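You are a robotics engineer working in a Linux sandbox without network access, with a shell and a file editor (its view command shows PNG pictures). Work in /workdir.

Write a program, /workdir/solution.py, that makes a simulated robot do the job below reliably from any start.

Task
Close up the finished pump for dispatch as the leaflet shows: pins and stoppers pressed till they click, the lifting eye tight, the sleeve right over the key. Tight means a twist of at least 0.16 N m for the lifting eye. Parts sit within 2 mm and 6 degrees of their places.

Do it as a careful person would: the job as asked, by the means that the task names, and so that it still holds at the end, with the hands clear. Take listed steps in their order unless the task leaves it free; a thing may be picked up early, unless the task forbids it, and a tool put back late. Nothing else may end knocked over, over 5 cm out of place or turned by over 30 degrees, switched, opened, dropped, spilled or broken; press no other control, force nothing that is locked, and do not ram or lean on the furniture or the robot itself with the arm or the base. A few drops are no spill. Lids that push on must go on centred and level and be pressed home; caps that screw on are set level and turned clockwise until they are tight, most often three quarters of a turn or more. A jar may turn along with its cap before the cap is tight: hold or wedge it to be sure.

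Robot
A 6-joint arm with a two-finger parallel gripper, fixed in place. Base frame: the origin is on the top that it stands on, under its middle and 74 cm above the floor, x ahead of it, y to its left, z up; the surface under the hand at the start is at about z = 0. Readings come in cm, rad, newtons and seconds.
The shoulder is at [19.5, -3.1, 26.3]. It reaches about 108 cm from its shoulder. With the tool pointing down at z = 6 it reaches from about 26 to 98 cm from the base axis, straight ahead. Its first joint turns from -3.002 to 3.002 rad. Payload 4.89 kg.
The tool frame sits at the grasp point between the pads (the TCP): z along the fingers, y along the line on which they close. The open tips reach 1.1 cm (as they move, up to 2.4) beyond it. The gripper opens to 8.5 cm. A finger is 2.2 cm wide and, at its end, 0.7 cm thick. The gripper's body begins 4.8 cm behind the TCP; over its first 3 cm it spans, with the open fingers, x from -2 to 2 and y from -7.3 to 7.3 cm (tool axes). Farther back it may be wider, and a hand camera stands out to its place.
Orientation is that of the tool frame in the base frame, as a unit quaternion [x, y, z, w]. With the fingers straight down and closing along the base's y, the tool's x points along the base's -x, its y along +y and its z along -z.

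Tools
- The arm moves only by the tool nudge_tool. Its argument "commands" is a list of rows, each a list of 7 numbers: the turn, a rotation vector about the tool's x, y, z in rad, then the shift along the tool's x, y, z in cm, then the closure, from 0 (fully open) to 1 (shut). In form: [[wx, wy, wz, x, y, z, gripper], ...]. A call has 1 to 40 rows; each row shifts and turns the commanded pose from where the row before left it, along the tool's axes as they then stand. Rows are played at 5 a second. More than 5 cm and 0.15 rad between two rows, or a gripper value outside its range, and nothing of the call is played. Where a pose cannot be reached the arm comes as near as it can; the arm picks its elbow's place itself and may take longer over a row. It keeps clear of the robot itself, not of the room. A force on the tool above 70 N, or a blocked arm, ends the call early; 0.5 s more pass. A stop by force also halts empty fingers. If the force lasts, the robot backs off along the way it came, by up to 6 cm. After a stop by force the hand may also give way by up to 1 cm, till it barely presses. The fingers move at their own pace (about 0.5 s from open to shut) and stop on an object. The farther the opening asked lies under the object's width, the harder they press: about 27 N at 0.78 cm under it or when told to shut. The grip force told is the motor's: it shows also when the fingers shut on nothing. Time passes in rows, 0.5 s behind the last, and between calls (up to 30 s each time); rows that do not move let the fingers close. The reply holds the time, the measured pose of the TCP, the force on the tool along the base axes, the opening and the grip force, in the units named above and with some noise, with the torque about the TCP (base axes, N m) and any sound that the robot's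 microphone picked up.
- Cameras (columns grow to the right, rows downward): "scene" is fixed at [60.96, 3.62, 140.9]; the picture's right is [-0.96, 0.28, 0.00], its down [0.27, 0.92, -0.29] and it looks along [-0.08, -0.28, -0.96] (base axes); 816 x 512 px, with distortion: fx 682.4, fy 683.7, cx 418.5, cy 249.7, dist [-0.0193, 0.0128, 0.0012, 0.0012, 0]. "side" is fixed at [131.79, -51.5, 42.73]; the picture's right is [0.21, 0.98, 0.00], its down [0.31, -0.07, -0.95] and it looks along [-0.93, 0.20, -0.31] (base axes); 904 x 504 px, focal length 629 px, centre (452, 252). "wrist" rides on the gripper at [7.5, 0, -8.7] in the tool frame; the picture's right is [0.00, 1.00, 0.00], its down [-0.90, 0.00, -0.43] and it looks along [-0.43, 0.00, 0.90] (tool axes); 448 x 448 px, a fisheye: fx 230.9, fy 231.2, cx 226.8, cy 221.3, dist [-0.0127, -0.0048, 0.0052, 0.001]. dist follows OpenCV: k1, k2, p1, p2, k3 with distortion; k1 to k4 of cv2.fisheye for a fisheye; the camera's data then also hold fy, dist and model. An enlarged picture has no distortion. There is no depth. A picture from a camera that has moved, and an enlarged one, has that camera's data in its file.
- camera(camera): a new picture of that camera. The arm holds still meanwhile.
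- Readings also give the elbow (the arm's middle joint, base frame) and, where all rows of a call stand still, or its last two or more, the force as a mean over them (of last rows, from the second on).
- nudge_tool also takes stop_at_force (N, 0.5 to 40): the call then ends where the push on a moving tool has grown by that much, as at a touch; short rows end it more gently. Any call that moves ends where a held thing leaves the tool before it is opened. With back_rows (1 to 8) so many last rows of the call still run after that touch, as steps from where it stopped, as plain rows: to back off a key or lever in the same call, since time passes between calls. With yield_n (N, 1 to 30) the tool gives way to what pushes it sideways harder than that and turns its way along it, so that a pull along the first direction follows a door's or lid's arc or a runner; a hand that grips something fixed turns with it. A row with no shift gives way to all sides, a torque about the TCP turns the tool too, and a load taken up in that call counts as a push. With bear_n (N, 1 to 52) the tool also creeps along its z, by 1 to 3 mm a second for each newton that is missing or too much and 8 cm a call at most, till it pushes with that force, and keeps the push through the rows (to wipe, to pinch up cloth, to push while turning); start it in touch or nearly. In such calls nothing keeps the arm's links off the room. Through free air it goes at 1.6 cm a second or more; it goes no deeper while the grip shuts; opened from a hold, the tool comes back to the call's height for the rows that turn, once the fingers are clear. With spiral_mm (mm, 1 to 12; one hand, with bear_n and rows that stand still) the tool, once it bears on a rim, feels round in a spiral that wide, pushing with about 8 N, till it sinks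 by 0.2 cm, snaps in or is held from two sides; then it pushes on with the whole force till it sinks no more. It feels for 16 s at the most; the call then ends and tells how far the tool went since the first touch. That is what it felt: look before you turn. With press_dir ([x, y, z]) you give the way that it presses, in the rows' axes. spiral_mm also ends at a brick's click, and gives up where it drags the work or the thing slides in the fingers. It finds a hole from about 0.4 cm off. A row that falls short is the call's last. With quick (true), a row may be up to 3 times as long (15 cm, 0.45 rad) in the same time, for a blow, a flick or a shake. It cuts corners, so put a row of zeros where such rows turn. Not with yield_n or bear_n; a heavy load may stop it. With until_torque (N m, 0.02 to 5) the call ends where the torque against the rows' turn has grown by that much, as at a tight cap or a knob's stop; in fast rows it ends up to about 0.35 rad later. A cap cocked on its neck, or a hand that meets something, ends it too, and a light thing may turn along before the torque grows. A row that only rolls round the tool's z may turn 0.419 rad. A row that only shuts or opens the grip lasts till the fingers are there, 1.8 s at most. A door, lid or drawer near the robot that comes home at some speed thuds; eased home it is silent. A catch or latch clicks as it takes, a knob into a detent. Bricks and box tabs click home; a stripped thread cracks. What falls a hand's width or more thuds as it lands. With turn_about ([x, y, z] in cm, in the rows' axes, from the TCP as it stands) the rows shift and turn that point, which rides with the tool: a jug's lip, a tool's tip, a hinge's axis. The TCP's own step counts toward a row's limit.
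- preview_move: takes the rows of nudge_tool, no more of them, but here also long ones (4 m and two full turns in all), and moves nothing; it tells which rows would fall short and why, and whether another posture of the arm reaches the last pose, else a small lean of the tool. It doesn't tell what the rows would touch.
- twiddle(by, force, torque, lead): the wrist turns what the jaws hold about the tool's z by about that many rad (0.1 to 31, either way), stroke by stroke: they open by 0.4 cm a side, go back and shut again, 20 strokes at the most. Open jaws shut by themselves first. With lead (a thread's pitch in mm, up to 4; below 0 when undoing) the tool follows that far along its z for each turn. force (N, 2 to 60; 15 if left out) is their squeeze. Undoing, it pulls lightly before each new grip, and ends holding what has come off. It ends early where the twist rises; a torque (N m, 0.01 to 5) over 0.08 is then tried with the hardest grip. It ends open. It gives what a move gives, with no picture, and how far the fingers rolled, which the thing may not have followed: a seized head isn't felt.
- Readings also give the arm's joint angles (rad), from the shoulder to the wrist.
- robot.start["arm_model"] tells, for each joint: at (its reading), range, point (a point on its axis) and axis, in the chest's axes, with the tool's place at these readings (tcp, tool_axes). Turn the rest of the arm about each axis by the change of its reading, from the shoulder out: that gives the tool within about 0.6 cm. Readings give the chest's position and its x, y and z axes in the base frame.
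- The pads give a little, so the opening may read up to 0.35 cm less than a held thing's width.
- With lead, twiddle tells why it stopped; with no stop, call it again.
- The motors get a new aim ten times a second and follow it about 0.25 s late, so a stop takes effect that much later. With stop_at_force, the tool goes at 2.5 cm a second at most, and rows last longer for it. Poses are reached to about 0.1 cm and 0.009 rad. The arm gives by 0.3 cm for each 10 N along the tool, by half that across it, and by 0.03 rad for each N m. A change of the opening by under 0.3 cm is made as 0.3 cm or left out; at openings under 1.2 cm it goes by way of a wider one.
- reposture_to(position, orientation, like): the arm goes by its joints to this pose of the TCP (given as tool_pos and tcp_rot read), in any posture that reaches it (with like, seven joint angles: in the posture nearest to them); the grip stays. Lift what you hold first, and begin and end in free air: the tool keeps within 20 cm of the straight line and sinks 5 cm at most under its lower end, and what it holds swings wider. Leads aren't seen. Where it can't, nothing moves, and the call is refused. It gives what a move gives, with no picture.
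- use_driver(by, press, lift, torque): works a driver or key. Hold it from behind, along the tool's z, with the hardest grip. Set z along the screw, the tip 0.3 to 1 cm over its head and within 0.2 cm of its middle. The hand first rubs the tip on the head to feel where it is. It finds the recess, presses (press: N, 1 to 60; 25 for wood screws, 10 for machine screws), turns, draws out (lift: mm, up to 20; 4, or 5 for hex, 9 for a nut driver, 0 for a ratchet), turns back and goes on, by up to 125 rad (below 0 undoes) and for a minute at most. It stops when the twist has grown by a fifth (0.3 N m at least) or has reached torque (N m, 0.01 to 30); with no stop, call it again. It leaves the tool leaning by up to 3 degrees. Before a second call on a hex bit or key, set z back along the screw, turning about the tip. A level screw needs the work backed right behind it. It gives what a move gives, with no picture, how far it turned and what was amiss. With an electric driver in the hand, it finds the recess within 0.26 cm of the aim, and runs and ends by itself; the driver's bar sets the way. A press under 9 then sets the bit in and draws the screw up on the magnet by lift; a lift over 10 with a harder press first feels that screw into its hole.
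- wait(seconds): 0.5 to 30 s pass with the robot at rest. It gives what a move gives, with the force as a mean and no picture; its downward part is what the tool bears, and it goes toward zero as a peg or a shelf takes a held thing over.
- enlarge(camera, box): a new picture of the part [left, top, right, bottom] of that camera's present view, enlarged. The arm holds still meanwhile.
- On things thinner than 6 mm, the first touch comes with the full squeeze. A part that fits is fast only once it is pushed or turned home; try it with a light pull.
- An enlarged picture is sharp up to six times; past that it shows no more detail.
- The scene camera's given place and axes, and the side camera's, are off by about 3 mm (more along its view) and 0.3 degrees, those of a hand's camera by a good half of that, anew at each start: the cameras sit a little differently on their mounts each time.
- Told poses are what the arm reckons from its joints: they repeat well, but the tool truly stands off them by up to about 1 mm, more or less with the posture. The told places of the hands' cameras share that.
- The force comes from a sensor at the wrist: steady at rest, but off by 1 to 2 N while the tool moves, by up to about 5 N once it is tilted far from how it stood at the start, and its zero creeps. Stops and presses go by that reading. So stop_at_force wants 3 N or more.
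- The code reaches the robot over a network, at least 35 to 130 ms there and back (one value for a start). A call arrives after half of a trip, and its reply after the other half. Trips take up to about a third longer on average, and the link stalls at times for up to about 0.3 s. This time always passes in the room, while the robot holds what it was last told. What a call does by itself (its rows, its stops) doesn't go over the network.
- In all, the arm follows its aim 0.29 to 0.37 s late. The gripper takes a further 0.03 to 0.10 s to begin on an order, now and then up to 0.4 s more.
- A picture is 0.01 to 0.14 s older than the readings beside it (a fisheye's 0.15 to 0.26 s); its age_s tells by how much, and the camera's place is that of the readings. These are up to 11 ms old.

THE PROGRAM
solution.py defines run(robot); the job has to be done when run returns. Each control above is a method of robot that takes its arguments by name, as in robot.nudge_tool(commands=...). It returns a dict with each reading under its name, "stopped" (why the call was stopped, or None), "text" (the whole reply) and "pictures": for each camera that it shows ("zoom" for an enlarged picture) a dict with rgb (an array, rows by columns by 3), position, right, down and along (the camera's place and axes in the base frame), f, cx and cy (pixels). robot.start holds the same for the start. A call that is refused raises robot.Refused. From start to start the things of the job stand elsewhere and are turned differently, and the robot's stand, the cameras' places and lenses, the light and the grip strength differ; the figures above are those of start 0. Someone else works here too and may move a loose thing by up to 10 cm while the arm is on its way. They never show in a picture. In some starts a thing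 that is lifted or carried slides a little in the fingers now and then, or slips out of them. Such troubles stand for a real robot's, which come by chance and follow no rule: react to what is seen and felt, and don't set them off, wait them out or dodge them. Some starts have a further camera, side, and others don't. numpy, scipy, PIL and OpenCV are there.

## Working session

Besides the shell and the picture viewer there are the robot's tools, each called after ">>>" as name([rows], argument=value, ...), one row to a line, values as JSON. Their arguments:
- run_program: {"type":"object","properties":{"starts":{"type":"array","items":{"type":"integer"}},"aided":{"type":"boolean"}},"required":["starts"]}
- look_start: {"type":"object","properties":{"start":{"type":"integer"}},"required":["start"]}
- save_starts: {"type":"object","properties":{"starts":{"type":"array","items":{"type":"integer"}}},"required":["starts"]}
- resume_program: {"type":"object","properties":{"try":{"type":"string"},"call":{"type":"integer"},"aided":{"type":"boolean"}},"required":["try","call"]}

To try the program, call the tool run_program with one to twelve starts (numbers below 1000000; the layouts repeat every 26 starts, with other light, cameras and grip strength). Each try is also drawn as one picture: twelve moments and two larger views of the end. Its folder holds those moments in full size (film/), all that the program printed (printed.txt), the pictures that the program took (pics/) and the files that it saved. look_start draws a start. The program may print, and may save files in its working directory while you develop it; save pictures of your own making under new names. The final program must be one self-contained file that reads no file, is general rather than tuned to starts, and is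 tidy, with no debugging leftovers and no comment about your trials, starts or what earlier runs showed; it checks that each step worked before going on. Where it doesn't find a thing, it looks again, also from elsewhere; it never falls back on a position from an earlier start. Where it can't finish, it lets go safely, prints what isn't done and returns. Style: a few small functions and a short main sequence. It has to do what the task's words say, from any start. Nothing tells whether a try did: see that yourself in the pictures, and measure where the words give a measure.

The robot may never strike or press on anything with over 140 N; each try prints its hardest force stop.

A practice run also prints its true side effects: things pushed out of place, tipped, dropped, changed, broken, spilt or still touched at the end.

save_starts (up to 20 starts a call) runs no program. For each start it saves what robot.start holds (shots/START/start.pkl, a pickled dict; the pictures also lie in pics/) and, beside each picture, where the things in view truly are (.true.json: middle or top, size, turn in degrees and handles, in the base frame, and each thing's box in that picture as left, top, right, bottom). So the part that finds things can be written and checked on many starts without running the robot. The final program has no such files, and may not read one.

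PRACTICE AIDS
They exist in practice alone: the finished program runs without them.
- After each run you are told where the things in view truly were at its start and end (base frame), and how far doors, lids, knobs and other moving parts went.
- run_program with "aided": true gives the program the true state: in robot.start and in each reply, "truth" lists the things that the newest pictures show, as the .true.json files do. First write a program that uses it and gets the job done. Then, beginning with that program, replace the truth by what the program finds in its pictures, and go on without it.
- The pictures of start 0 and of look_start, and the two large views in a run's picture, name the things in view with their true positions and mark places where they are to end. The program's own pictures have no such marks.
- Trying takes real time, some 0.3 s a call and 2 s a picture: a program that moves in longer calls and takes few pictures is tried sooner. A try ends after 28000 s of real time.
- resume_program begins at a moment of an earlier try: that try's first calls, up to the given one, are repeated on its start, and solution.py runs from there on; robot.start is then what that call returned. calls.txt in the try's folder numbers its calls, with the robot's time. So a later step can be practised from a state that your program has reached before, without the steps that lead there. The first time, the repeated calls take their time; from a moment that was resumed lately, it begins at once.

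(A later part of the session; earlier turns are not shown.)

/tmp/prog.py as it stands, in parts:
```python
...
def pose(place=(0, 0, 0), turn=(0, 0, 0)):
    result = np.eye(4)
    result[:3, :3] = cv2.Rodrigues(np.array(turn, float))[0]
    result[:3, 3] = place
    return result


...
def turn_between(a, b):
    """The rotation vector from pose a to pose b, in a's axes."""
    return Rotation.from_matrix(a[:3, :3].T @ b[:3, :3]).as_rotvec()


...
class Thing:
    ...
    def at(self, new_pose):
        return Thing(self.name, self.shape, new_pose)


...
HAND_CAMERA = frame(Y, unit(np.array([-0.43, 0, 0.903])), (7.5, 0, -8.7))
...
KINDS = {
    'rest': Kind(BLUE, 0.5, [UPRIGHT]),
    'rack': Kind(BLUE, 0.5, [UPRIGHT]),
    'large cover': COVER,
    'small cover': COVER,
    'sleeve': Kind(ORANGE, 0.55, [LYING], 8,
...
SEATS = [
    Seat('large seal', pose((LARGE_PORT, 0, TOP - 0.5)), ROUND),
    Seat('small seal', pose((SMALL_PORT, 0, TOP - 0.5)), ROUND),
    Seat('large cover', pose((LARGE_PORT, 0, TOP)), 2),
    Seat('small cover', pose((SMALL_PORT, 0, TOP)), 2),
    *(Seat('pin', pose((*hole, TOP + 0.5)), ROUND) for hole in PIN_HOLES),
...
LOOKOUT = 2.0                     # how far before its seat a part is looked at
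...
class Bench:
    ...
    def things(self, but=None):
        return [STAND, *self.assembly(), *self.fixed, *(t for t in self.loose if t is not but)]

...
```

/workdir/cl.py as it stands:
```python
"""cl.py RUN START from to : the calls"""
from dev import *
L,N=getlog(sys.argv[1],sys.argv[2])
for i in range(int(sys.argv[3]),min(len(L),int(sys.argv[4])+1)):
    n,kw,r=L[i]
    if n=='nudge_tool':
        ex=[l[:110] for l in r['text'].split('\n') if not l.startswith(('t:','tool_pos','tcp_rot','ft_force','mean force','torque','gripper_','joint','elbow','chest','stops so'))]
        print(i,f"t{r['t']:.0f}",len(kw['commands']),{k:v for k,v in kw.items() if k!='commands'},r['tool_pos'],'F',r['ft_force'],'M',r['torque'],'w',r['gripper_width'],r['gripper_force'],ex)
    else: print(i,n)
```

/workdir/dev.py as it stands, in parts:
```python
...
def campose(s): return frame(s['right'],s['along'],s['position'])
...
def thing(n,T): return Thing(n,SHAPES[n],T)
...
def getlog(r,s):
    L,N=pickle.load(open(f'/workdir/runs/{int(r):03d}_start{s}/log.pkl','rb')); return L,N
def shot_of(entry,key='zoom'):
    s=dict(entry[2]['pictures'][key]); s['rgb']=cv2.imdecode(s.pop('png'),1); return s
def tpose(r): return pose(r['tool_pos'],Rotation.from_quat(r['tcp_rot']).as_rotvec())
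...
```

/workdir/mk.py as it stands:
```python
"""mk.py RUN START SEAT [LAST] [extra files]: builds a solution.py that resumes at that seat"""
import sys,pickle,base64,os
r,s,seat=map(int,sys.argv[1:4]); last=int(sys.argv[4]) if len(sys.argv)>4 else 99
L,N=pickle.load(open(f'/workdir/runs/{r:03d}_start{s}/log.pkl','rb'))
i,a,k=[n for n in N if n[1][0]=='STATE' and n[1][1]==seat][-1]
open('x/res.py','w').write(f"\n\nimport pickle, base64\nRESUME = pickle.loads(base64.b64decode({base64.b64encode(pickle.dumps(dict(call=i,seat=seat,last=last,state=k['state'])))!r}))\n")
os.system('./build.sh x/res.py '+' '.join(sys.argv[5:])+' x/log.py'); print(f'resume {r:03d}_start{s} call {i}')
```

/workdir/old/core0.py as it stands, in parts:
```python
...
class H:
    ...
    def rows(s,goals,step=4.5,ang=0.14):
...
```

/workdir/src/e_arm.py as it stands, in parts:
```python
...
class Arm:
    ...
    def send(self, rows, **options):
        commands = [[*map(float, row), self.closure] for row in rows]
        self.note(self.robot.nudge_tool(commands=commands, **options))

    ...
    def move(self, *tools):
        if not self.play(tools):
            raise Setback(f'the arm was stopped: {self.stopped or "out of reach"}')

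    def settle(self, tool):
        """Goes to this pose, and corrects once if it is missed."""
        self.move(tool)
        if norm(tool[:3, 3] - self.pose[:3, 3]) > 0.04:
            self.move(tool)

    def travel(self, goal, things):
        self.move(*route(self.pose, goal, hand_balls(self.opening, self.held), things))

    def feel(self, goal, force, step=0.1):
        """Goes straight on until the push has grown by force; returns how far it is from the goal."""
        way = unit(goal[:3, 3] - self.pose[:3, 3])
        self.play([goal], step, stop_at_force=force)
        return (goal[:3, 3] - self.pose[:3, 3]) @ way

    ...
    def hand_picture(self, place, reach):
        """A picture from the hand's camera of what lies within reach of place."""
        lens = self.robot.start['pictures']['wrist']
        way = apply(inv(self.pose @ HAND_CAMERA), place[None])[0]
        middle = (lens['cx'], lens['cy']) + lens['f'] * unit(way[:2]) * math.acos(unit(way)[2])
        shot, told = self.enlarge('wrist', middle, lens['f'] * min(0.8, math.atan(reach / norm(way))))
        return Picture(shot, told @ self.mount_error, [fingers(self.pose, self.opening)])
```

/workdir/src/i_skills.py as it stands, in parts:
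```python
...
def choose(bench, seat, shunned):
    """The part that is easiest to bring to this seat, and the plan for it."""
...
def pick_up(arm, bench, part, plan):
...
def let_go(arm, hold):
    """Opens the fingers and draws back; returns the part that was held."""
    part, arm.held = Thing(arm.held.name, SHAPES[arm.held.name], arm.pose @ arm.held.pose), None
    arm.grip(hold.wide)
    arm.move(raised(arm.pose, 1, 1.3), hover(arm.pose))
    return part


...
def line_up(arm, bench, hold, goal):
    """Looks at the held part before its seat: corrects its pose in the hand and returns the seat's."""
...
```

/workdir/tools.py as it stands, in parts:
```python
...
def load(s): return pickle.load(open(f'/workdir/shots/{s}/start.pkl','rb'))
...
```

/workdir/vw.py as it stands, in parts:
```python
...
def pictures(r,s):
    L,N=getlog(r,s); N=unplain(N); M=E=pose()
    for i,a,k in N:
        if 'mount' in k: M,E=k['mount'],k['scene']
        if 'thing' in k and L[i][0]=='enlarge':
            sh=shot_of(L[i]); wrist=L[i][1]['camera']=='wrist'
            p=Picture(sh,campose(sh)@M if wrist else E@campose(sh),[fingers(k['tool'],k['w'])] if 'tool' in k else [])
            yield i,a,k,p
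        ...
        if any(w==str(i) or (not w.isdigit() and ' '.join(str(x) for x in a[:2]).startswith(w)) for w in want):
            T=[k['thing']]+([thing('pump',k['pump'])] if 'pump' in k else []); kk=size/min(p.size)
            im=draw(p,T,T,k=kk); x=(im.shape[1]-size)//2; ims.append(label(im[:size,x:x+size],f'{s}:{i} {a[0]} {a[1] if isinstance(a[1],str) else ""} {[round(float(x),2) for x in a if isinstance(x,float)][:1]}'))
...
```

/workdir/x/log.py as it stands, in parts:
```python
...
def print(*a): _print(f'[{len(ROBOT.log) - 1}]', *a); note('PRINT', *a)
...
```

```bash
cd /workdir; cut -c1-170 runs/020_start7/notes.txt | grep -v -e gripped -e STATE; python vw.py 20 7 'line pin,inspect pin' 6 300
```

```text
[103] PLAN pin 0.45 True [ 80.23 -20.76   1.9 ] tilts [15. 15.]
[106] hover pin 0.88 [ 0.1  -0.05  0.  ]
[113] line pin 0.4 hand [-0.17  0.09  0.05] [-0.01  0.02  0.03] pump [ 0.08  0.01 -0.09]
[116] in [-0.03 -0.05  0.54] 0 [0.4 1.4 1.7] True 0
[116] in [-0.03 -0.05  0.54] 0 [0.4 1.4 1.7] True 0
[123] press 0.01 [ 0.  -0.5  2.3] True 1
[125] inspect pin 0.88 [-0.03 -0.08  0.07] [0.01 0.   0.  ]
[125] PLAN pin 0.33 True [ 84.01 -20.72   1.9 ] tilts [0. 0.]
[128] hover pin 0.9 [ 0.17 -0.02  0.  ]
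[135] line pin 0.46 hand [-0.03  0.08  0.01] [-0.    0.01 -0.01] pump [ 0.04 -0.03 -0.07]
[138] in [ 0.01 -0.07  0.53] 0 [0.8 0.2 1.4] True 1
[138] in [ 0.01 -0.07  0.53] 0 [0.8 0.2 1.4] True 1
[144] press -0.0 [ 0.1 -0.4  3.6] True 2
[146] inspect pin 0.8 [ 0.04 -0.04  0.06] [0.   0.02 0.  ]
[146] PLAN pin 4.11 True [ 68.89 -21.18   0.7 ] tilts [15. 75.]
[149] hover pin 0.36 [-0.18 -0.12  0.  ]
[156] line pin 0.56 hand [-0.29 -0.   -0.04] [-0.   -0.21 -0.01] pump [-0.04  0.03 -0.11]
[159] in [-0.03 -0.    1.84] 0.26 [0.  2.6 3.5] True 2
[160] spiral e tool's z of: [2.967, -2.967]
the tool went since the first touch: [0.1, -0.52, -1.01]
chest position: [0.01, -0.0, 26.31]
chest axes: [[1.0, 0.0, 0.0], [0.0, 1.0, 0.0], [0.0, 0.0, 1.0]]
stopped in row 3: it sank and bears again, or is held from two sides; the commanded pose is now the measured one
[160] in [-0.54 -0.05  0.87] 0.26 [0.52 1.68 8.95] True 2
[167] press 0.62 [0.6 0.  1.7] True 2
[169] inspect pin 0.76 [-0.11  0.07  0.04] [-0.03 -0.03  0.  ]
[169] PLAN pin 4.7 True [79.75 -9.95  0.7 ] tilts [15. 75.]
[172] hover pin 0.58 [ 0.12 -0.02  0.  ]
[179] line pin 0.67 hand [-0.01  0.01 -0.06] [-0.   -0.08 -0.02] pump [ 0.08 -0.   -0.01]
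[182] in [0.05 0.02 0.74] 0.79 [-1.5 -4.   6.1] False 2
[182] in [0.05 0.02 0.74] 0.79 [-1.5 -4.   6.1] False 2
[189] press 0.01 [ 0.5 -0.7  3. ] True 3
[191] inspect pin 0.8 [ 0.04 -0.02 -0.03] [-0.01 -0.01  0.  ]
[191] PLAN pin 2.2 True [77.45 -0.72  0.7 ] tilts [15. 75.]
[194] hover pin 0.57 [ 0.04 -0.06 -0.  ]
[201] line pin 0.77 hand [-0.14  0.03 -0.02] [-0.01  0.02 -0.01] pump [ 0.02 -0.11  0.09]
[204] in [ 0.07 -0.04  0.45] 0.61 [1.5 5.3 4.7] False 3
[204] in [ 0.07 -0.04  0.45] 0.61 [1.5 5.3 4.7] False 3
[211] press 0.01 [ 0.5 -0.5  1.2] True 4
[213] inspect pin 0.86 [ 0.02 -0.02  0.02] [0.01 0.   0.  ]
[213] PLAN pin 6.44 False [ 63.51 -14.1    0.7 ] tilts [15.  0.]
[216] hover pin 0.67 [ 0.09 -0.03  0.  ]
[226] PLAN pin 3.03 True [78.99 -6.55  0.7 ] tilts [15. 75.]
[229] hover pin 0.68 [-0.04  0.04  0.  ]
[236] line pin 0.65 hand [-0.13  0.06  0.02] [-0.01  0.02  0.  ] pump [0.12 0.04 0.05]
[239] in [0.13 0.01 0.51] 0.63 [ 2.7 -2.2  3.4] False 4
[239] in [0.13 0.01 0.51] 0.63 [ 2.7 -2.2  3.4] False 4
[246] press 0.0 [ 0.  -1.1  3.2] True 5
[248] inspect pin 0.86 [ 0.03 -0.01  0.  ] [0. 0. 0.]
[248] PLAN stopper 0.32 True [84.19 -0.36  1.1 ] tilts [0. 0.]
[251] hover stopper 0.89 [ 0.17 -0.    0.  ]
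[258] line stopper 0.71 hand [-0.11  0.08  0.  ] [-0.01 -0.03 -0.01] pump [ 0.01  0.07 -0.04]
[261] in [ 0.09 -0.09  0.12] 0 [-0.7  0.   8.2] False 5
[261] in [ 0.09 -0.09  0.12] 0 [-0.7  0.   8.2] False 5
[268] press 0.04 [-0.1 -0.1  4.2] True 6
[270] inspect stopper 0.91 [0.03 0.06 0.01] [-0.01 -0.02 -0.  ]
[270] PLAN stopper 0.44 True [71.32  5.05  1.1 ] tilts [15. 15.]
[273] hover stopper 0.82 [ 0.07 -0.05 -0.  ]
[280] line stopper 0.57 hand [ 0.1   0.04 -0.11] [ 0.    0.02 -0.02] pump [0.03 0.07 0.11]
[283] in [ 0.03 -0.05  0.12] 0.0 [-1.   0.1 10.4] False 6
[283] in [ 0.03 -0.05  0.12] 0.0 [-1.   0.1 10.4] False 6
[290] press 0.03 [ 0.2 -0.4  2.4] True 7
[292] inspect stopper 0.89 [-0.03  0.01  0.04] [ 0.01 -0.01  0.  ]
[292] PLAN eye 0.72 True [ 87.77 -18.68   3.55] tilts [0. 0.]
[295] hover eye 0.79 [ 0.16  0.02 -0.  ]
[302] line eye 0.67 hand [-0.    0.08 -0.01] [-0.03 -0.    0.02] pump [ 0.01 -0.02 -0.06]
[305] in [-0.05 -0.02  1.07] 0.8 [-0.5 -1.5  0.7] True 7
[308] eye 0.68 [55.73 -4.5  14.2 ]
[313] stroke [55.86 -4.55 18.82] 0.87 [ 7.1 -1.9  2.3] [0.07 0.11 0.03] 
[319] stroke [55.8  -4.54 18.79] 0.87 [ 3.3 -2.9  2.5] [ 0.13 -0.13  0.03] 
[325] stroke [55.75 -4.54 18.63] 0.87 [-0.2 -1.9  1.5] [ 0.17 -0.03  0.03] 
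[331] stroke [55.86 -4.56 18.6 ] 0.87 [6.1 1.6 1.6] [ 0.09 -0.15  0.04] 
[337] stroke [55.74 -4.55 18.55] 0.87 [ 0.  -0.9  1.1] [0.14 0.02 0.02] 
[343] stroke [55.87 -4.54 18.51] 0.87 [ 5.9 -2.   3. ] [0.13 0.08 0.03] 
[349] stroke [55.87 -4.57 18.35] 0.87 [2.8 1.8 2.4] [ 0.14 -0.17  0.03] 
[355] stroke [55.78 -4.54 18.28] 0.87 [-1.1 -0.2  3.6] [ 0.1  -0.05  0.02] 
[360] stroke [55.83 -4.55 18.2 ] 0.87 [ 3.9 -2.   2.8] [0.14 0.02 0.03] 
[366] stroke [55.82 -4.55 18.2 ] 0.87 [ 2.8 -2.2  2.7] [ 0.1  -0.2   0.02] 
[372] stroke [55.84 -4.53 18.1 ] 0.87 [ 4.  -1.4  2.4] [0.11 0.05 0.03] 
[378] stroke [55.86 -4.56 18.02] 0.87 [ 0.7 -0.9  1. ] [ 0.1   0.02 -0.24] ]
chest position: [0.01, -0.0, 26.31]
chest axes: [[1.0, 0.0, 0.0], [0.0, 1.0, 0.0], [0.0, 0.0, 1.0]]
stopped in row 38: the torque grew by the amount asked; the commanded pose is now the measured one
[381] inspect eye 0.68 [-0.    0.    0.02] [-0.01 -0.01  0.06]
[381] PLAN key 0.53 True [ 57.33 -17.49   1.85] tilts [0. 0.]
[384] hover key 0.84 [ 0.14 -0.18  0.  ]
[391] line key 0.56 hand [0.02 0.07 0.02] [-0.01  0.02 -0.01] pump [-0.05  0.03  0.14]
[394] in [-0.01  0.02 -0.07] 0.04 [1.  2.5 5.7] False 7
[394] in [-0.01  0.02 -0.07] 0.04 [1.  2.5 5.7] False 7
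[397] inspect key 0.8 [-0.04  0.01 -0.05] [ 0.   -0.05  0.  ]
[397] PLAN sleeve 5.77 True [33.49  6.49  2.5 ] tilts [15. 47.]
[400] hover sleeve 0.88 [-0.02  0.11  0.  ]
[407] line sleeve 0.77 hand [-0.13  0.03  0.04] [ 0.01 -0.02 -0.01] pump [-0.02  0.05  0.03]
[411] in [-0.12 -0.04  0.49] 0 [ 0.   2.3 -2.5] True 7
[411] in [-0.12 -0.04  0.49] 0 [ 0.   2.3 -2.5] True 7
[414] inspect sleeve 0.16 [ 0.12 -0.14  0.02] [-0.    0.01 -0.01]
```

View /workdir/v/a.png

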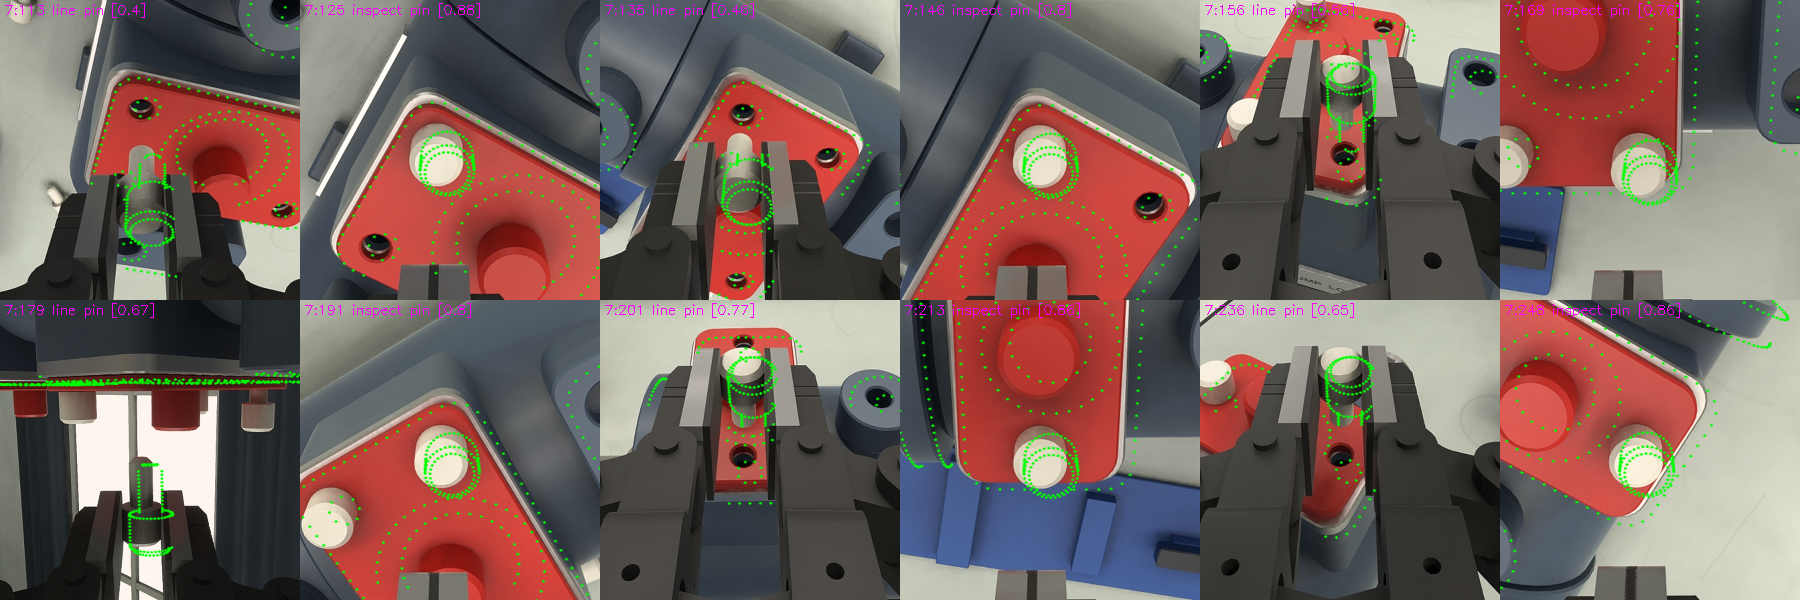

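```bash
cd /workdir; python - <<'E'
s=open('vw.py').read()
s=s.replace("        if 'thing' in k and","        if 'state' in k: M,E=k['state']['arm']['mount_error'],k['state']['arm']['scene_error']; F=k['state']['bench']['fitted']\n        if 'pump' in k: k['fitted']=[f.at(k['pump']@f.pose) for f in F] if isinstance(k['pump'],np.ndarray) else []\n        if 'thing' in k and").replace("M=E=pose()","M=E=pose(); F=[]").replace("[thing('pump',k['pump'])]","[thing('pump',k['pump']),*k['fitted']]")
open('vw.py','w').write(s)
import sys; sys.path.insert(0,'/workdir')
from dev import *
L,N=getlog(20,7)
for i in (106,113,125,156):
    sh=shot_of(L[i]); j=max(k for k in range(i) if L[k][0]=='nudge_tool'); T=tpose(L[j][2]); print((inv(T)@campose(sh))[:3].round(3).tolist(), sh['cx'],sh['cy'],sh['f'])
E
python vw.py 20 7 '113,149,156,169,172,179,308,381,391,400,407,414' 4 400
```

```text
[[0.002, -0.903, -0.429, 7.57], [1.0, 0.002, 0.001, 0.007], [0.001, -0.429, 0.903, -8.713]] 230.3 379.5 1338.2
[[-0.0, -0.904, -0.428, 7.519], [1.0, -0.0, -0.0, 0.065], [0.0, -0.428, 0.904, -8.693]] 224.4 209.7 713.4
[[0.001, -0.903, -0.429, 7.485], [1.0, 0.0, 0.001, 0.023], [-0.0, -0.429, 0.903, -8.676]] 225.8 312.1 1135.1
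[[-0.001, -0.902, -0.431, 7.494], [1.0, -0.001, -0.001, -0.018], [0.001, -0.431, 0.902, -8.661]] 224.2 12.3 664.6
```

View /workdir/v/a.png

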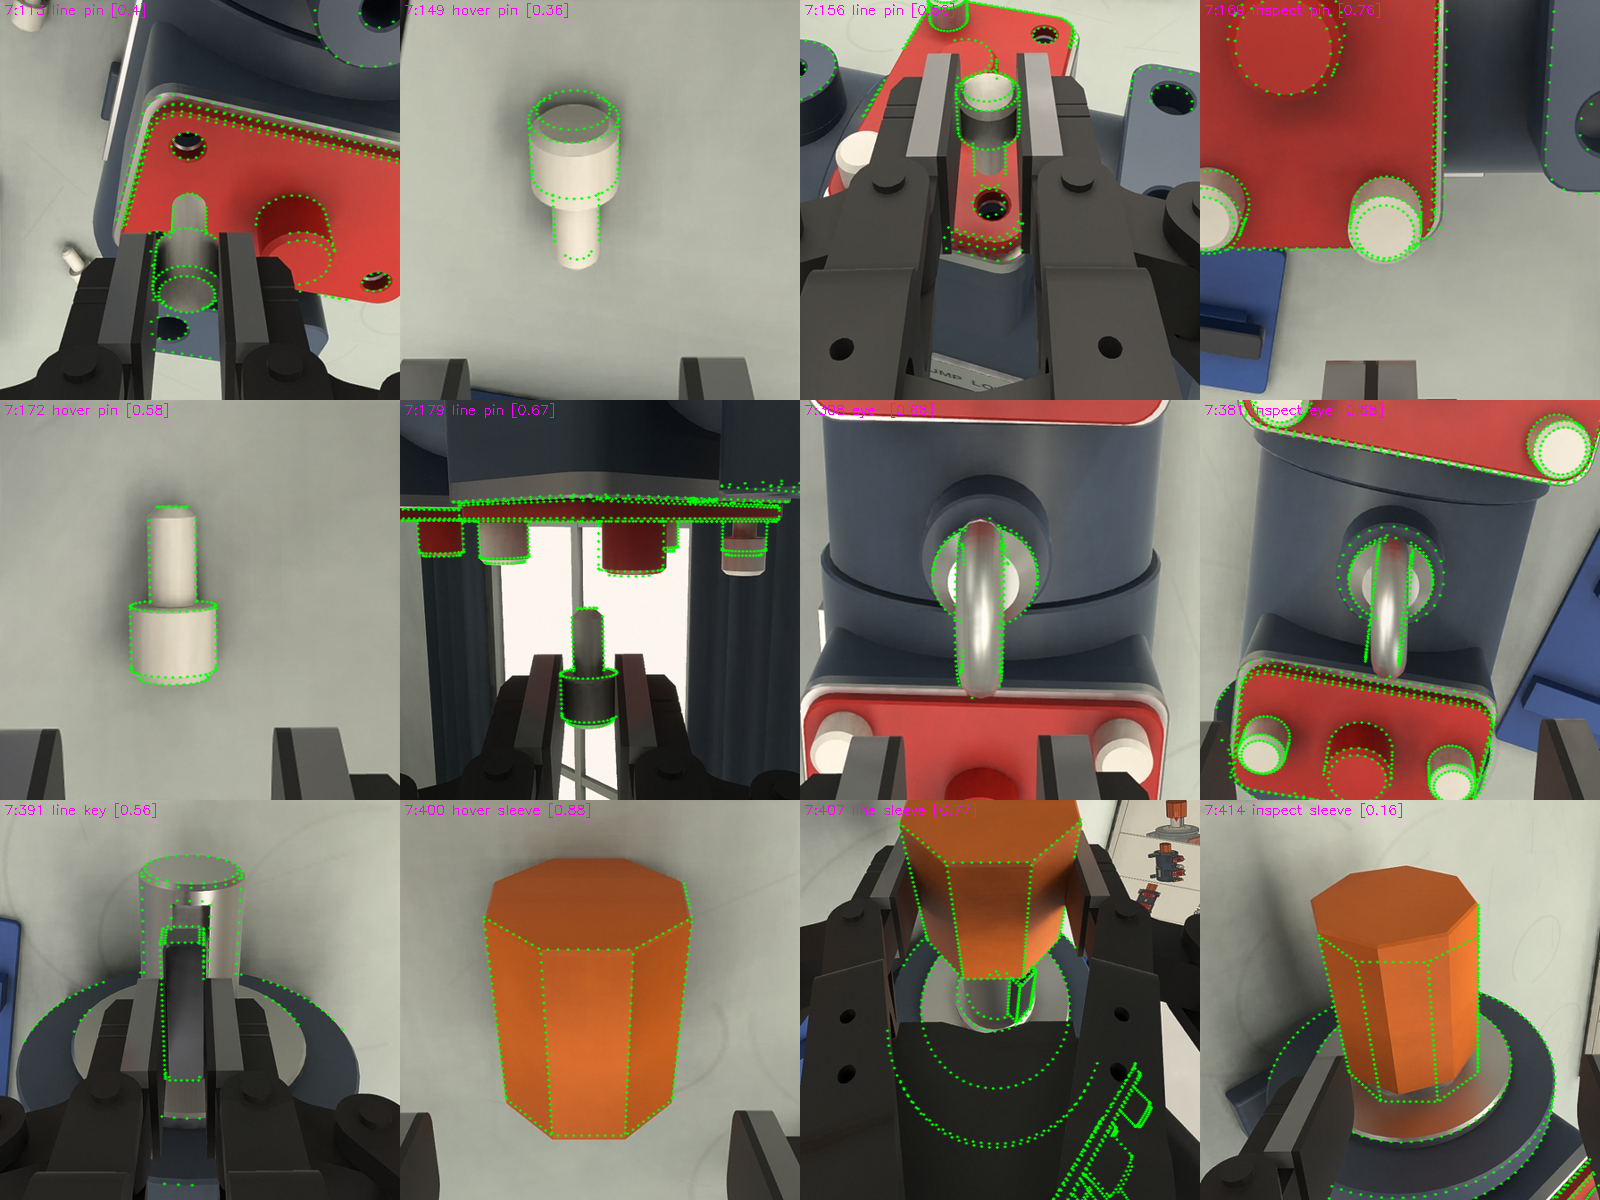

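```bash
cd /workdir; python cl.py 20 7 406 414; python cl.py 20 7 157 168; python - <<'E'
import sys; sys.path.insert(0,'/workdir')
from dev import *
import glob
f=glob.glob('shots/7/**/*.true.json',recursive=True); print(f)
t=json.load(open(f[0])); print(t[:2] if isinstance(t,list) else t.keys()); print([x for x in t if 'sleeve' in x['name'] or 'pump' in x['name']]); print({x['name'] for x in t})
L,N=getlog(20,7); out=[]
for i,e in enumerate(L):
    if e[0]=='enlarge' and L[i-1][0]=='nudge_tool':
        sh=shot_of(e); T=tpose(L[i-1][2]); C=inv(T)@campose(sh); rows=np.array(L[i-1][1]['commands'])
        out.append(np.r_[C[:3,3]-(7.5,0,-8.7),turn_between(HAND_CAMERA,C),rows[-2,3:6],e[2].get('t',0),sh['age_s']])
print(np.array(out)[:14]); print(np.std(out,0)); print(L[106][2]['text']); print(L[105][2]['text'])
E
```

```text
406 t868 23 {} [33.71, -5.53, 7.07] F [-1.1, 1.8, 1.9] M [-0.35, -0.02, -0.23] w 4.99 28.9 []
407 enlarge
408 t870 2 {} [35.0, -5.39, 7.17] F [-1.2, 1.6, 1.8] M [-0.33, -0.05, -0.22] w 4.99 28.9 []
409 t871 2 {} [35.0, -5.39, 7.17] F [-1.1, 1.6, 1.7] M [-0.31, -0.03, -0.2] w 4.99 29.4 []
410 t880 40 {'stop_at_force': 8} [38.98, -5.52, 7.3] F [-1.4, 1.6, 1.5] M [-0.29, -0.08, -0.24] w 4.99 29.3 []
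411 t885 29 {'stop_at_force': 8} [40.91, -5.57, 7.3] F [0.0, 2.3, -2.5] M [-0.21, 0.03, -0.14] w 4.99 29.3 ['stopped in row 23: the force on the tool changed by as much as was asked; the commanded pose now lies on the r']
412 t886 1 {} [40.87, -5.65, 7.37] F [-0.7, 1.9, 2.2] M [-0.36, 0.01, -0.18] w 5.89 0.1 []
413 t887 3 {} [39.86, -8.32, 13.09] F [-0.4, 1.6, 2.0] M [-0.29, 0.02, -0.13] w 5.89 0.1 []
414 enlarge
157 t298 3 {} [64.45, -10.04, 16.73] F [0.3, 2.6, 1.9] M [-0.21, -0.08, 0.13] w 1.36 29.7 []
158 t299 2 {} [64.46, -10.03, 16.74] F [0.4, 2.6, 1.8] M [-0.22, -0.08, 0.15] w 1.36 29.8 []
159 t301 23 {'stop_at_force': 10} [64.46, -10.02, 16.5] F [0.0, 2.6, 3.5] M [-0.23, -0.09, 0.03] w 1.36 30.3 ['stopped in row 7: the force on the tool changed by as much as was asked; the commanded pose now lies on the ro']
160 t310 3 {'bear_n': 10, 'spiral_mm': 4, 'press_dir': [-0.9986667332398854, 0.00775790310653546, 0.0510349964177979]} [64.55, -10.55, 15.48] F [-0.2, 3.2, 2.4] M [-0.11, -0.03, 0.1] w 1.36 29.6 ['the tool went since the first touch: [0.1, -0.52, -1.01]', 'stopped in row 3: it sank and bears again, or is held from two sides; the commanded pose is now the measured o']
161 t311 1 {} [64.55, -10.55, 15.48] F [0.2, 2.7, 1.3] M [-0.13, -0.05, 0.11] w 2.35 0.0 []
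162 t312 3 {} [65.4, -14.45, 18.58] F [0.1, 2.4, 1.1] M [-0.11, -0.04, 0.08] w 2.35 0.1 []
163 t314 1 {} [65.41, -14.43, 18.58] F [0.2, 2.8, 1.0] M [-0.1, -0.04, 0.09] w 0.0 24.9 []
164 t318 19 {} [63.94, -8.08, 20.31] F [0.6, -0.7, -0.3] M [0.12, 0.08, 0.0] w 0.0 24.3 []
165 t319 2 {} [63.98, -8.0, 18.7] F [0.4, -0.6, 1.1] M [0.1, 0.05, 0.01] w 0.0 24.2 []
166 t320 2 {} [63.98, -8.0, 18.71] F [0.2, -0.8, 0.9] M [0.13, 0.03, 0.01] w 0.0 24.4 []
167 t325 28 {'stop_at_force': 26} [64.0, -7.98, 17.92] F [0.6, 0.0, 1.7] M [0.05, 0.02, 0.01] w 0.0 19.9 ['stopped in row 21: the force on the tool changed by as much as was asked; the commanded pose now lies on the r']
168 t327 4 {} [63.86, -8.07, 24.27] F [0.6, -0.1, 0.1] M [0.03, 0.08, -0.01] w 0.0 24.2 []
['shots/7/pics/000_wrist.true.json', 'shots/7/pics/000_side.true.json', 'shots/7/pics/000_scene.true.json']
dict_keys(['time_s', 'things'])Traceback (most recent call last):
  File "<stdin>", line 5, in <module>
TypeError: string indices must be integers, not 'str'
```

View /workdir/runs/020_start7/film.png

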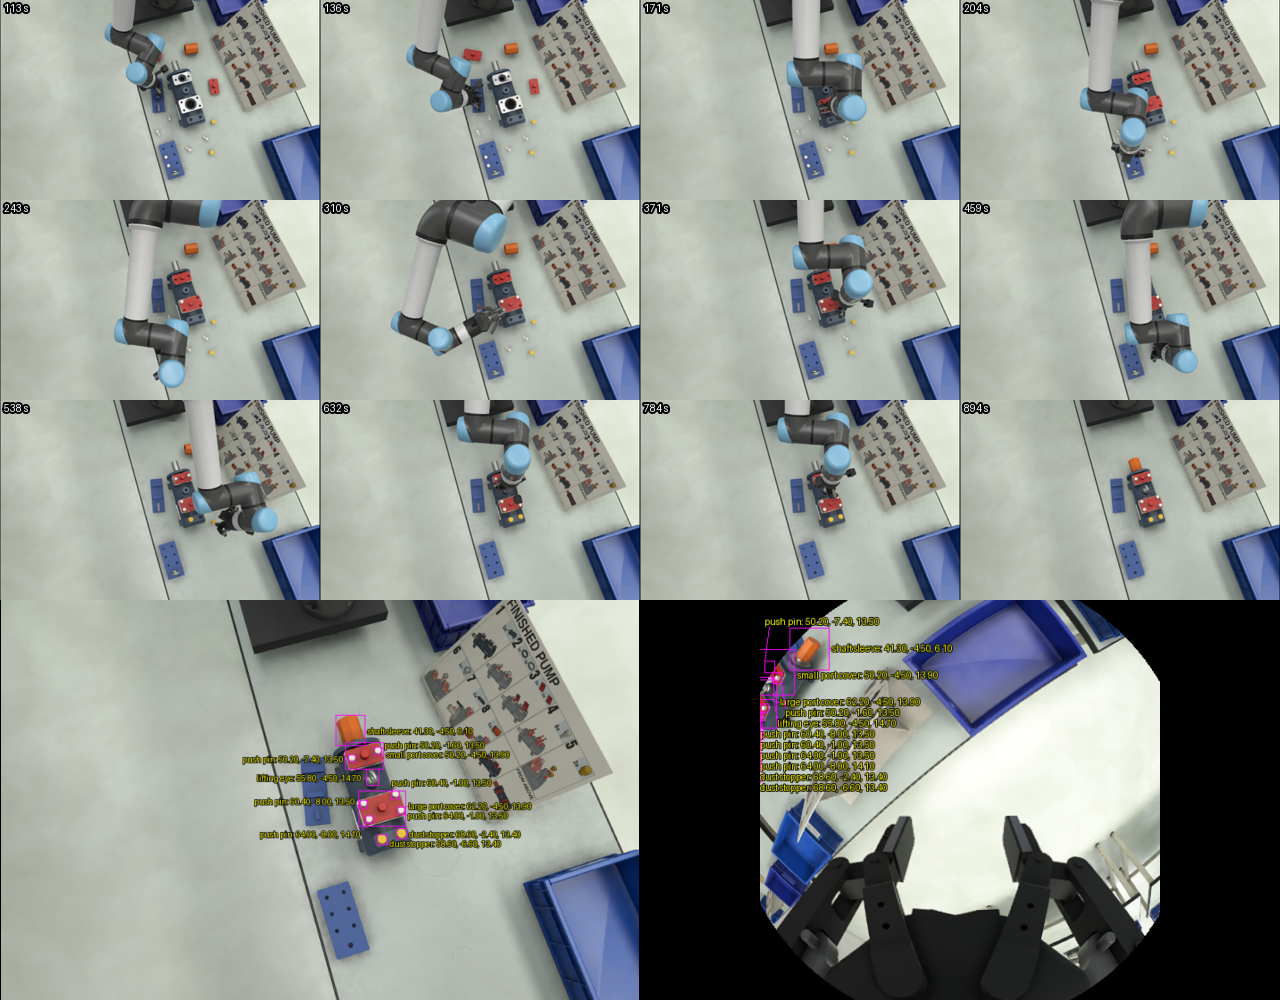

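```bash
cd /workdir; python - <<'E'
import sys; sys.path.insert(0,'/workdir')
from dev import *
t=json.load(open('shots/7/pics/000_scene.true.json'))['things']; print([x for x in t if 'sleeve' in x['name'] or 'pump' in x['name']]); print({x['name'] for x in t})
L,N=getlog(20,7); out=[]
for i,e in enumerate(L):
    if e[0]=='enlarge' and L[i-1][0]=='nudge_tool':
        sh=shot_of(e); T=tpose(L[i-1][2]); C=inv(T)@campose(sh); rows=np.array(L[i-1][1]['commands'])
        out.append(np.r_[C[:3,3]-(7.5,0,-8.7),turn_between(HAND_CAMERA,C),rows[-2,3:6],sh['age_s']])
print(np.array(out)[:14]); print(np.std(out,0)); print(L[106][2]['text'][:600]); print(L[105][2]['text'])
E
cat > x/e4.py <<'E'


def say(arm, t):
    r = [e for e in ROBOT.log if e[0] == 'nudge_tool'][-1][2]; print(t, r['tool_pos'], r.get('mean force', r['ft_force']), r['torque'], r['gripper_width'], arm.stopped and arm.stopped[:60])
def experiment(arm, bench):
    part, plan = choose(bench, SEATS[0], [])
    pick_up(arm, bench, part, plan); say(arm, 'up')
    kind = KINDS['sleeve']; goal = plan.goal
    def tool_at(out): return goal @ pose(out * Z) @ inv(arm.held.pose)
    def where(t): say(arm, t); print('   ', (inv(goal) @ arm.pose @ arm.held.pose)[:3, 3], turn_between(goal, arm.pose @ arm.held.pose))
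    arm.travel(tool_at(kind.entry + LOOKOUT), bench.things())
    goal = line_up(arm, bench, plan.hold, goal); print(goal)
    arm.settle(tool_at(kind.entry + 0.5)); where('before')
    arm.feel(tool_at(1.5), 8, 0.3); where('1.5')
    for out in (1.2, 1.0, 0.8, 0.6):
        arm.move(tool_at(out)); arm.send(np.zeros((3, 6))); where(out)
    arm.move(tool_at(1.5))
    for k in range(2):
        arm.send(np.zeros((15, 6)), bear_n=8, yield_n=2, press_dir=[*map(float, -goal[:3, 2] @ arm.pose[:3, :3])]); arm.aim = arm.pose; where('bear')
    let_go(arm, plan.hold); arm.hand_picture(goal[:3, 3], 6)
E
python mk.py 20 7 14 14 x/e4.py
```

```text
[{'name': 'shaft sleeve', 'centre': [33.4, 6.5, 2.5], 'size': [6.3, 5.0, 5.0], 'yaw': -98.0, 'tilt': 0, 'foot_top_z': [0.0, 5.0], 'box': [470, 109, 506, 141]}]
{'lifting eye', 'shaft key', 'small port seal', 'large port cover', 'small port cover', 'push pin', 'dust stopper', 'seal rest', 'large port seal', 'shaft sleeve'}
[[ 0.07   0.007 -0.013  0.001  0.001 -0.002 -1.951 -0.285  2.373  0.219]
 [ 0.019  0.065  0.007  0.002 -0.     0.     2.367  2.214 -0.4    0.21 ]
 [-0.015  0.023  0.024  0.001  0.001 -0.    -0.     0.    -2.5    0.208]
 [ 0.007  0.071 -0.018  0.002 -0.001  0.001 -1.565 -1.756  2.201  0.235]
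 [ 0.059  0.019  0.028 -0.001  0.001 -0.002  2.049 -1.02   1.374  0.227]
 [ 0.071  0.016  0.032  0.    -0.002 -0.003 -0.     0.    -2.5    0.235]
 [ 0.04   0.02   0.034  0.002  0.001 -0.001  0.542  0.033  1.919  0.239]
 [-0.006 -0.018  0.039 -0.001 -0.001  0.001 -0.979  0.044  0.629  0.233]
 [ 0.081  0.02   0.047 -0.002 -0.001 -0.002 -0.     0.    -2.5    0.212]
 [ 0.012  0.05   0.013  0.001  0.001  0.001 -0.969 -0.187  0.908  0.23 ]
 [ 0.053 -0.06  -0.037 -0.001  0.002  0.     0.322 -0.343  0.111  0.21 ]
 [ 0.078 -0.006  0.003 -0.    -0.001 -0.    -0.    -0.    -2.5    0.221]
 [ 0.035 -0.036  0.012 -0.     0.001 -0.002  2.214  0.741  2.248  0.233]
 [-0.014  0.031  0.     0.    -0.003  0.    -0.294 -0.858  0.188  0.21 ]]
[0.03  0.035 0.02  0.001 0.001 0.001 1.139 0.754 1.926 0.01 ]
5.80 times; it has an f, cx and cy of its own
t: 204.4
tool_pos: [78.99, -20.0, 11.69]
tcp_rot: [0.251, 0.959, -0.031, 0.125]
ft_force: [-0.5, -0.2, 0.4]
torque: [0.06, -0.05, 0.03]
gripper_width: 2.32
gripper_force: 0.0
joint angles: [-0.442, 0.74, 0.0, 1.527, 2.525, 1.585, 0.068]
elbow: [32.19, -11.61, 57.69]
joints allow a turn about the tool's z of: [2.967, -3.142]
chest position: [0.01, -0.0, 26.31]
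chest axes: [[1.0, 0.0, 0.0], [0.0, 1.0, 0.0], [0.0, 0.0, 1.0]]
1462 solution.py
resume 020_start7 call 397
```

>>> resume_program(try="020_start7", call=397)

```text
start 7: the program ran to its end; ended at 829 s after 2 calls; force stops 2, the hardest at 70 N; side effects: none; picture: runs/021_start7/film.png
truly, at the start (base frame, cm): large port seal middle [46.3, -15.4, 1.7], turned -11.0 degrees; large port cover middle [30.5, -13.1, 1.5], turned 153.0 degrees; small port seal middle [52.6, -16.6, 1.7], turned -11.0 degrees; small port cover middle [55.0, 11.5, 1.5], turned -101.0 degrees; shaft key middle [57.5, -17.6, 1.9], turned -11.0 degrees; shaft sleeve middle [33.4, 6.5, 2.5], turned -98.0 degrees; push pin middle [63.6, -14.1, 0.7], turned 84.0 degrees; push pin middle [80.4, -20.8, 1.9], turned 1.0 degrees; push pin middle [84.2, -20.7, 1.9], turned 1.0 degrees; push pin middle [79.9, -9.9, 0.7], turned 128.0 degrees; push pin middle [69.0, -21.2, 0.7], turned -75.0 degrees; push pin middle [77.5, -0.7, 0.7], turned 131.0 degrees; dust stopper middle [71.4, 5.1, 1.1], turned 33.0 degrees; dust stopper middle [84.3, -0.3, 1.1], turned 3.0 degrees; lifting eye middle [88.0, -18.7, 3.6], turned 91.0 degrees; seal rest middle [51.4, -16.4, 0.7], turned -11.0 degrees
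truly, at the end (base frame, cm): large port cover middle [62.2, -4.5, 13.9], turned 180.0 degrees; small port cover middle [50.2, -4.5, 13.9], turned -10.0 degrees; shaft key middle [57.5, -17.6, 1.9], turned -11.0 degrees; shaft sleeve middle [33.4, 6.5, 2.5], turned -98.0 degrees; push pin middle [58.8, 10.6, 0.7], turned -25.0 degrees; push pin middle [60.4, -8.0, 13.5], turned 46.0 degrees; push pin middle [60.4, -1.0, 13.6], turned -78.0 degrees; push pin middle [93.1, 18.4, 0.7], turned 12.0 degrees; push pin middle [64.0, -8.0, 14.2], turned -89.0 degrees; push pin middle [77.0, -0.2, 0.7], turned 131.0 degrees; dust stopper middle [71.0, 5.4, 1.1], turned 33.0 degrees; dust stopper middle [84.7, 0.2, 1.1], turned 3.0 degrees; lifting eye middle [87.9, -18.6, 3.6], turned 90.0 degrees; finished pump middle [55.0, -4.5, 6.6], turned 0.0 degrees; seal rest middle [51.4, -16.4, 0.7], turned -11.0 degrees; pin stand middle [82.3, -18.7, 1.1], turned 1.0 degrees
[399]  run
    bench = take_stock(arm)
  File "solution.py", line 1447, in take_stock
    if 'experiment' in globals(): experiment(arm, bench); raise KeyboardInterrupt
                                  ~~~~~~~~~~^^^^^^^^^^^^
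  File "solution.py", line 1388, in experiment
    pick_up(arm, bench, part, plan); say(arm, 'up')
    ~~~~~~~^^^^^^^^^^^^^^^^^^^^^^^^
  File "solution.py", line 1205, in pick_up
    arm.travel(hover(part.pose @ plan.grip), bench.things())
    ~~~~~~~~~~^^^^^^^^^^^^^^^^^^^^^^^^^^^^^^^^^^^^^^^^^^^^^^
  File "solution.py", line 689, in travel
    self.move(*route(self.pose, goal, hand_balls(self.opening, self.held), things))
    ~~~~~~~~~^^^^^^^^^^^^^^^^^^^^^^^^^^^^^^^^^^^^^^^^^^^^^^^^^^^^^^^^^^^^^^^^^^^^^^
  File "solution.py", line 680, in move
    raise Setback(f'the arm was stopped: {self.stopped or "out of reach"}')
<run_path>.Setback: the arm was stopped: out of reach

calls 400 cpu 0
```

```bash
cd /workdir; python - <<'E'
import sys; sys.path.insert(0,'/workdir')
from dev import *
L,N=getlog(20,7)
for i in (106,113,125):
    p=L[i][2]['pictures']['zoom']; print({k:(list(map(float,v)) if hasattr(v,'__len__') else v) for k,v in p.items() if k!='png' and not isinstance(v,str)})
L,N=getlog(17,7); print({k:(list(map(float,v)) if hasattr(v,'__len__') else v) for k,v in L[0][2]['pictures']['wrist'].items() if k!='png' and not isinstance(v,str)}, L[0][2]['tool_pos'])
for s in range(0,26,3):
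    st=load(s); T=tpose(st); w=st['pictures']['wrist']; print(s,(inv(T)@campose(w))[:3,2:].T.round(3).tolist())
out=[]
for i,e in enumerate(L):
    if e[0]=='enlarge' and e[1]['camera']=='wrist' and L[i-1][0]=='nudge_tool':
        sh=shot_of(e); T=tpose(L[i-1][2]); out.append(np.r_[campose(sh)[:3,3]-(T@HAND_CAMERA)[:3,3], T[:3,2]])
print(np.array(out))
E
```

```text
{'position': [70.66, -15.34, 18.18], 'right': [0.4876, 0.8731, 0.0021], 'down': [0.666, -0.3735, 0.6457], 'along': [0.5645, -0.3134, -0.7636], 'f': 1338.2, 'cx': 230.3, 'cy': 379.5, 'age_s': 0.219}
{'position': [50.86, -10.57, 26.64], 'right': [-0.2621, 0.965, 0.0042], 'down': [0.7399, 0.1982, 0.6428], 'along': [0.6196, 0.1716, -0.7659], 'f': 713.4, 'cx': 224.4, 'cy': 209.7, 'age_s': 0.21}
{'position': [53.78, -11.71, 32.92], 'right': [-0.5025, 0.8646, -0.0015], 'down': [0.7807, 0.4545, 0.429], 'along': [0.3715, 0.2144, -0.9033], 'f': 1135.1, 'cx': 225.8, 'cy': 312.1, 'age_s': 0.208}
{'position': [30.25, -39.63, 41.26], 'right': [-0.0018, 1.0, -0.0022], 'down': [0.9035, 0.0025, 0.4286], 'along': [0.4286, -0.0013, -0.9035], 'f': 230.9, 'cx': 226.8, 'cy': 221.3, 'fy': 231.2, 'dist': [-0.0127, -0.0048, 0.0052, 0.001], 'age_s': 0.215} [37.77, -39.66, 32.56]
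0 [[-0.43, 0.0, 0.903], [7.53, -0.02, -8.69]]
3 [[-0.43, 0.0, 0.903], [7.47, -0.02, -8.71]]
6 [[-0.429, 0.0, 0.903], [7.503, 0.038, -8.695]]
9 [[-0.43, -0.001, 0.903], [7.51, -0.02, -8.72]]
12 [[-0.429, 0.0, 0.903], [7.48, 0.02, -8.67]]
15 [[-0.429, -0.0, 0.903], [7.493, -0.035, -8.685]]
18 [[-0.431, 0.001, 0.902], [7.49, 0.03, -8.7]]
21 [[-0.431, 0.0, 0.902], [7.52, 0.06, -8.69]]
24 [[-0.432, -0.0, 0.902], [7.47, -0.05, -8.69]]
[[-0.027  0.072 -0.028  0.001  0.004 -1.   ]
 [-0.034  0.022 -0.029 -0.001  0.001 -1.   ]
 [ 0.008  0.048 -0.011 -0.004  0.007 -1.   ]
 [ 0.027  0.052 -0.002  0.002  0.484 -0.875]
 [-0.029  0.007 -0.027  0.414  0.239 -0.878]
 [ 0.005  0.024 -0.017 -0.002  0.001 -1.   ]
 [-0.015  0.057  0.002 -0.085  0.247 -0.965]
 [ 0.063  0.097 -0.012  0.184  0.192 -0.964]
 [ 0.028  0.046 -0.001  0.163  0.177 -0.971]
 [-0.004  0.04  -0.037 -0.166  0.477 -0.863]
 [-0.034  0.019  0.01  -0.441 -0.25  -0.862]
 [-0.017  0.033 -0.005 -0.452 -0.263 -0.852]
 [-0.009  0.081 -0.026 -0.232  0.119 -0.965]
 [-0.009  0.049 -0.02  -0.262  0.002 -0.965]
 [-0.012  0.027  0.032 -0.271 -0.004 -0.962]
 [-0.014  0.053  0.003  0.     0.004 -1.   ]
 [-0.025  0.077 -0.023 -0.003 -0.003 -1.   ]
 [-0.     0.028 -0.005  0.     0.004 -1.   ]
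 [-0.017  0.118  0.003  0.22  -0.123 -0.968]
 [-0.019  0.046 -0.042  0.241  0.068 -0.968]
 [-0.006  0.018 -0.039  0.257  0.066 -0.964]
 [-0.042  0.054 -0.     0.247  0.067 -0.967]]
```

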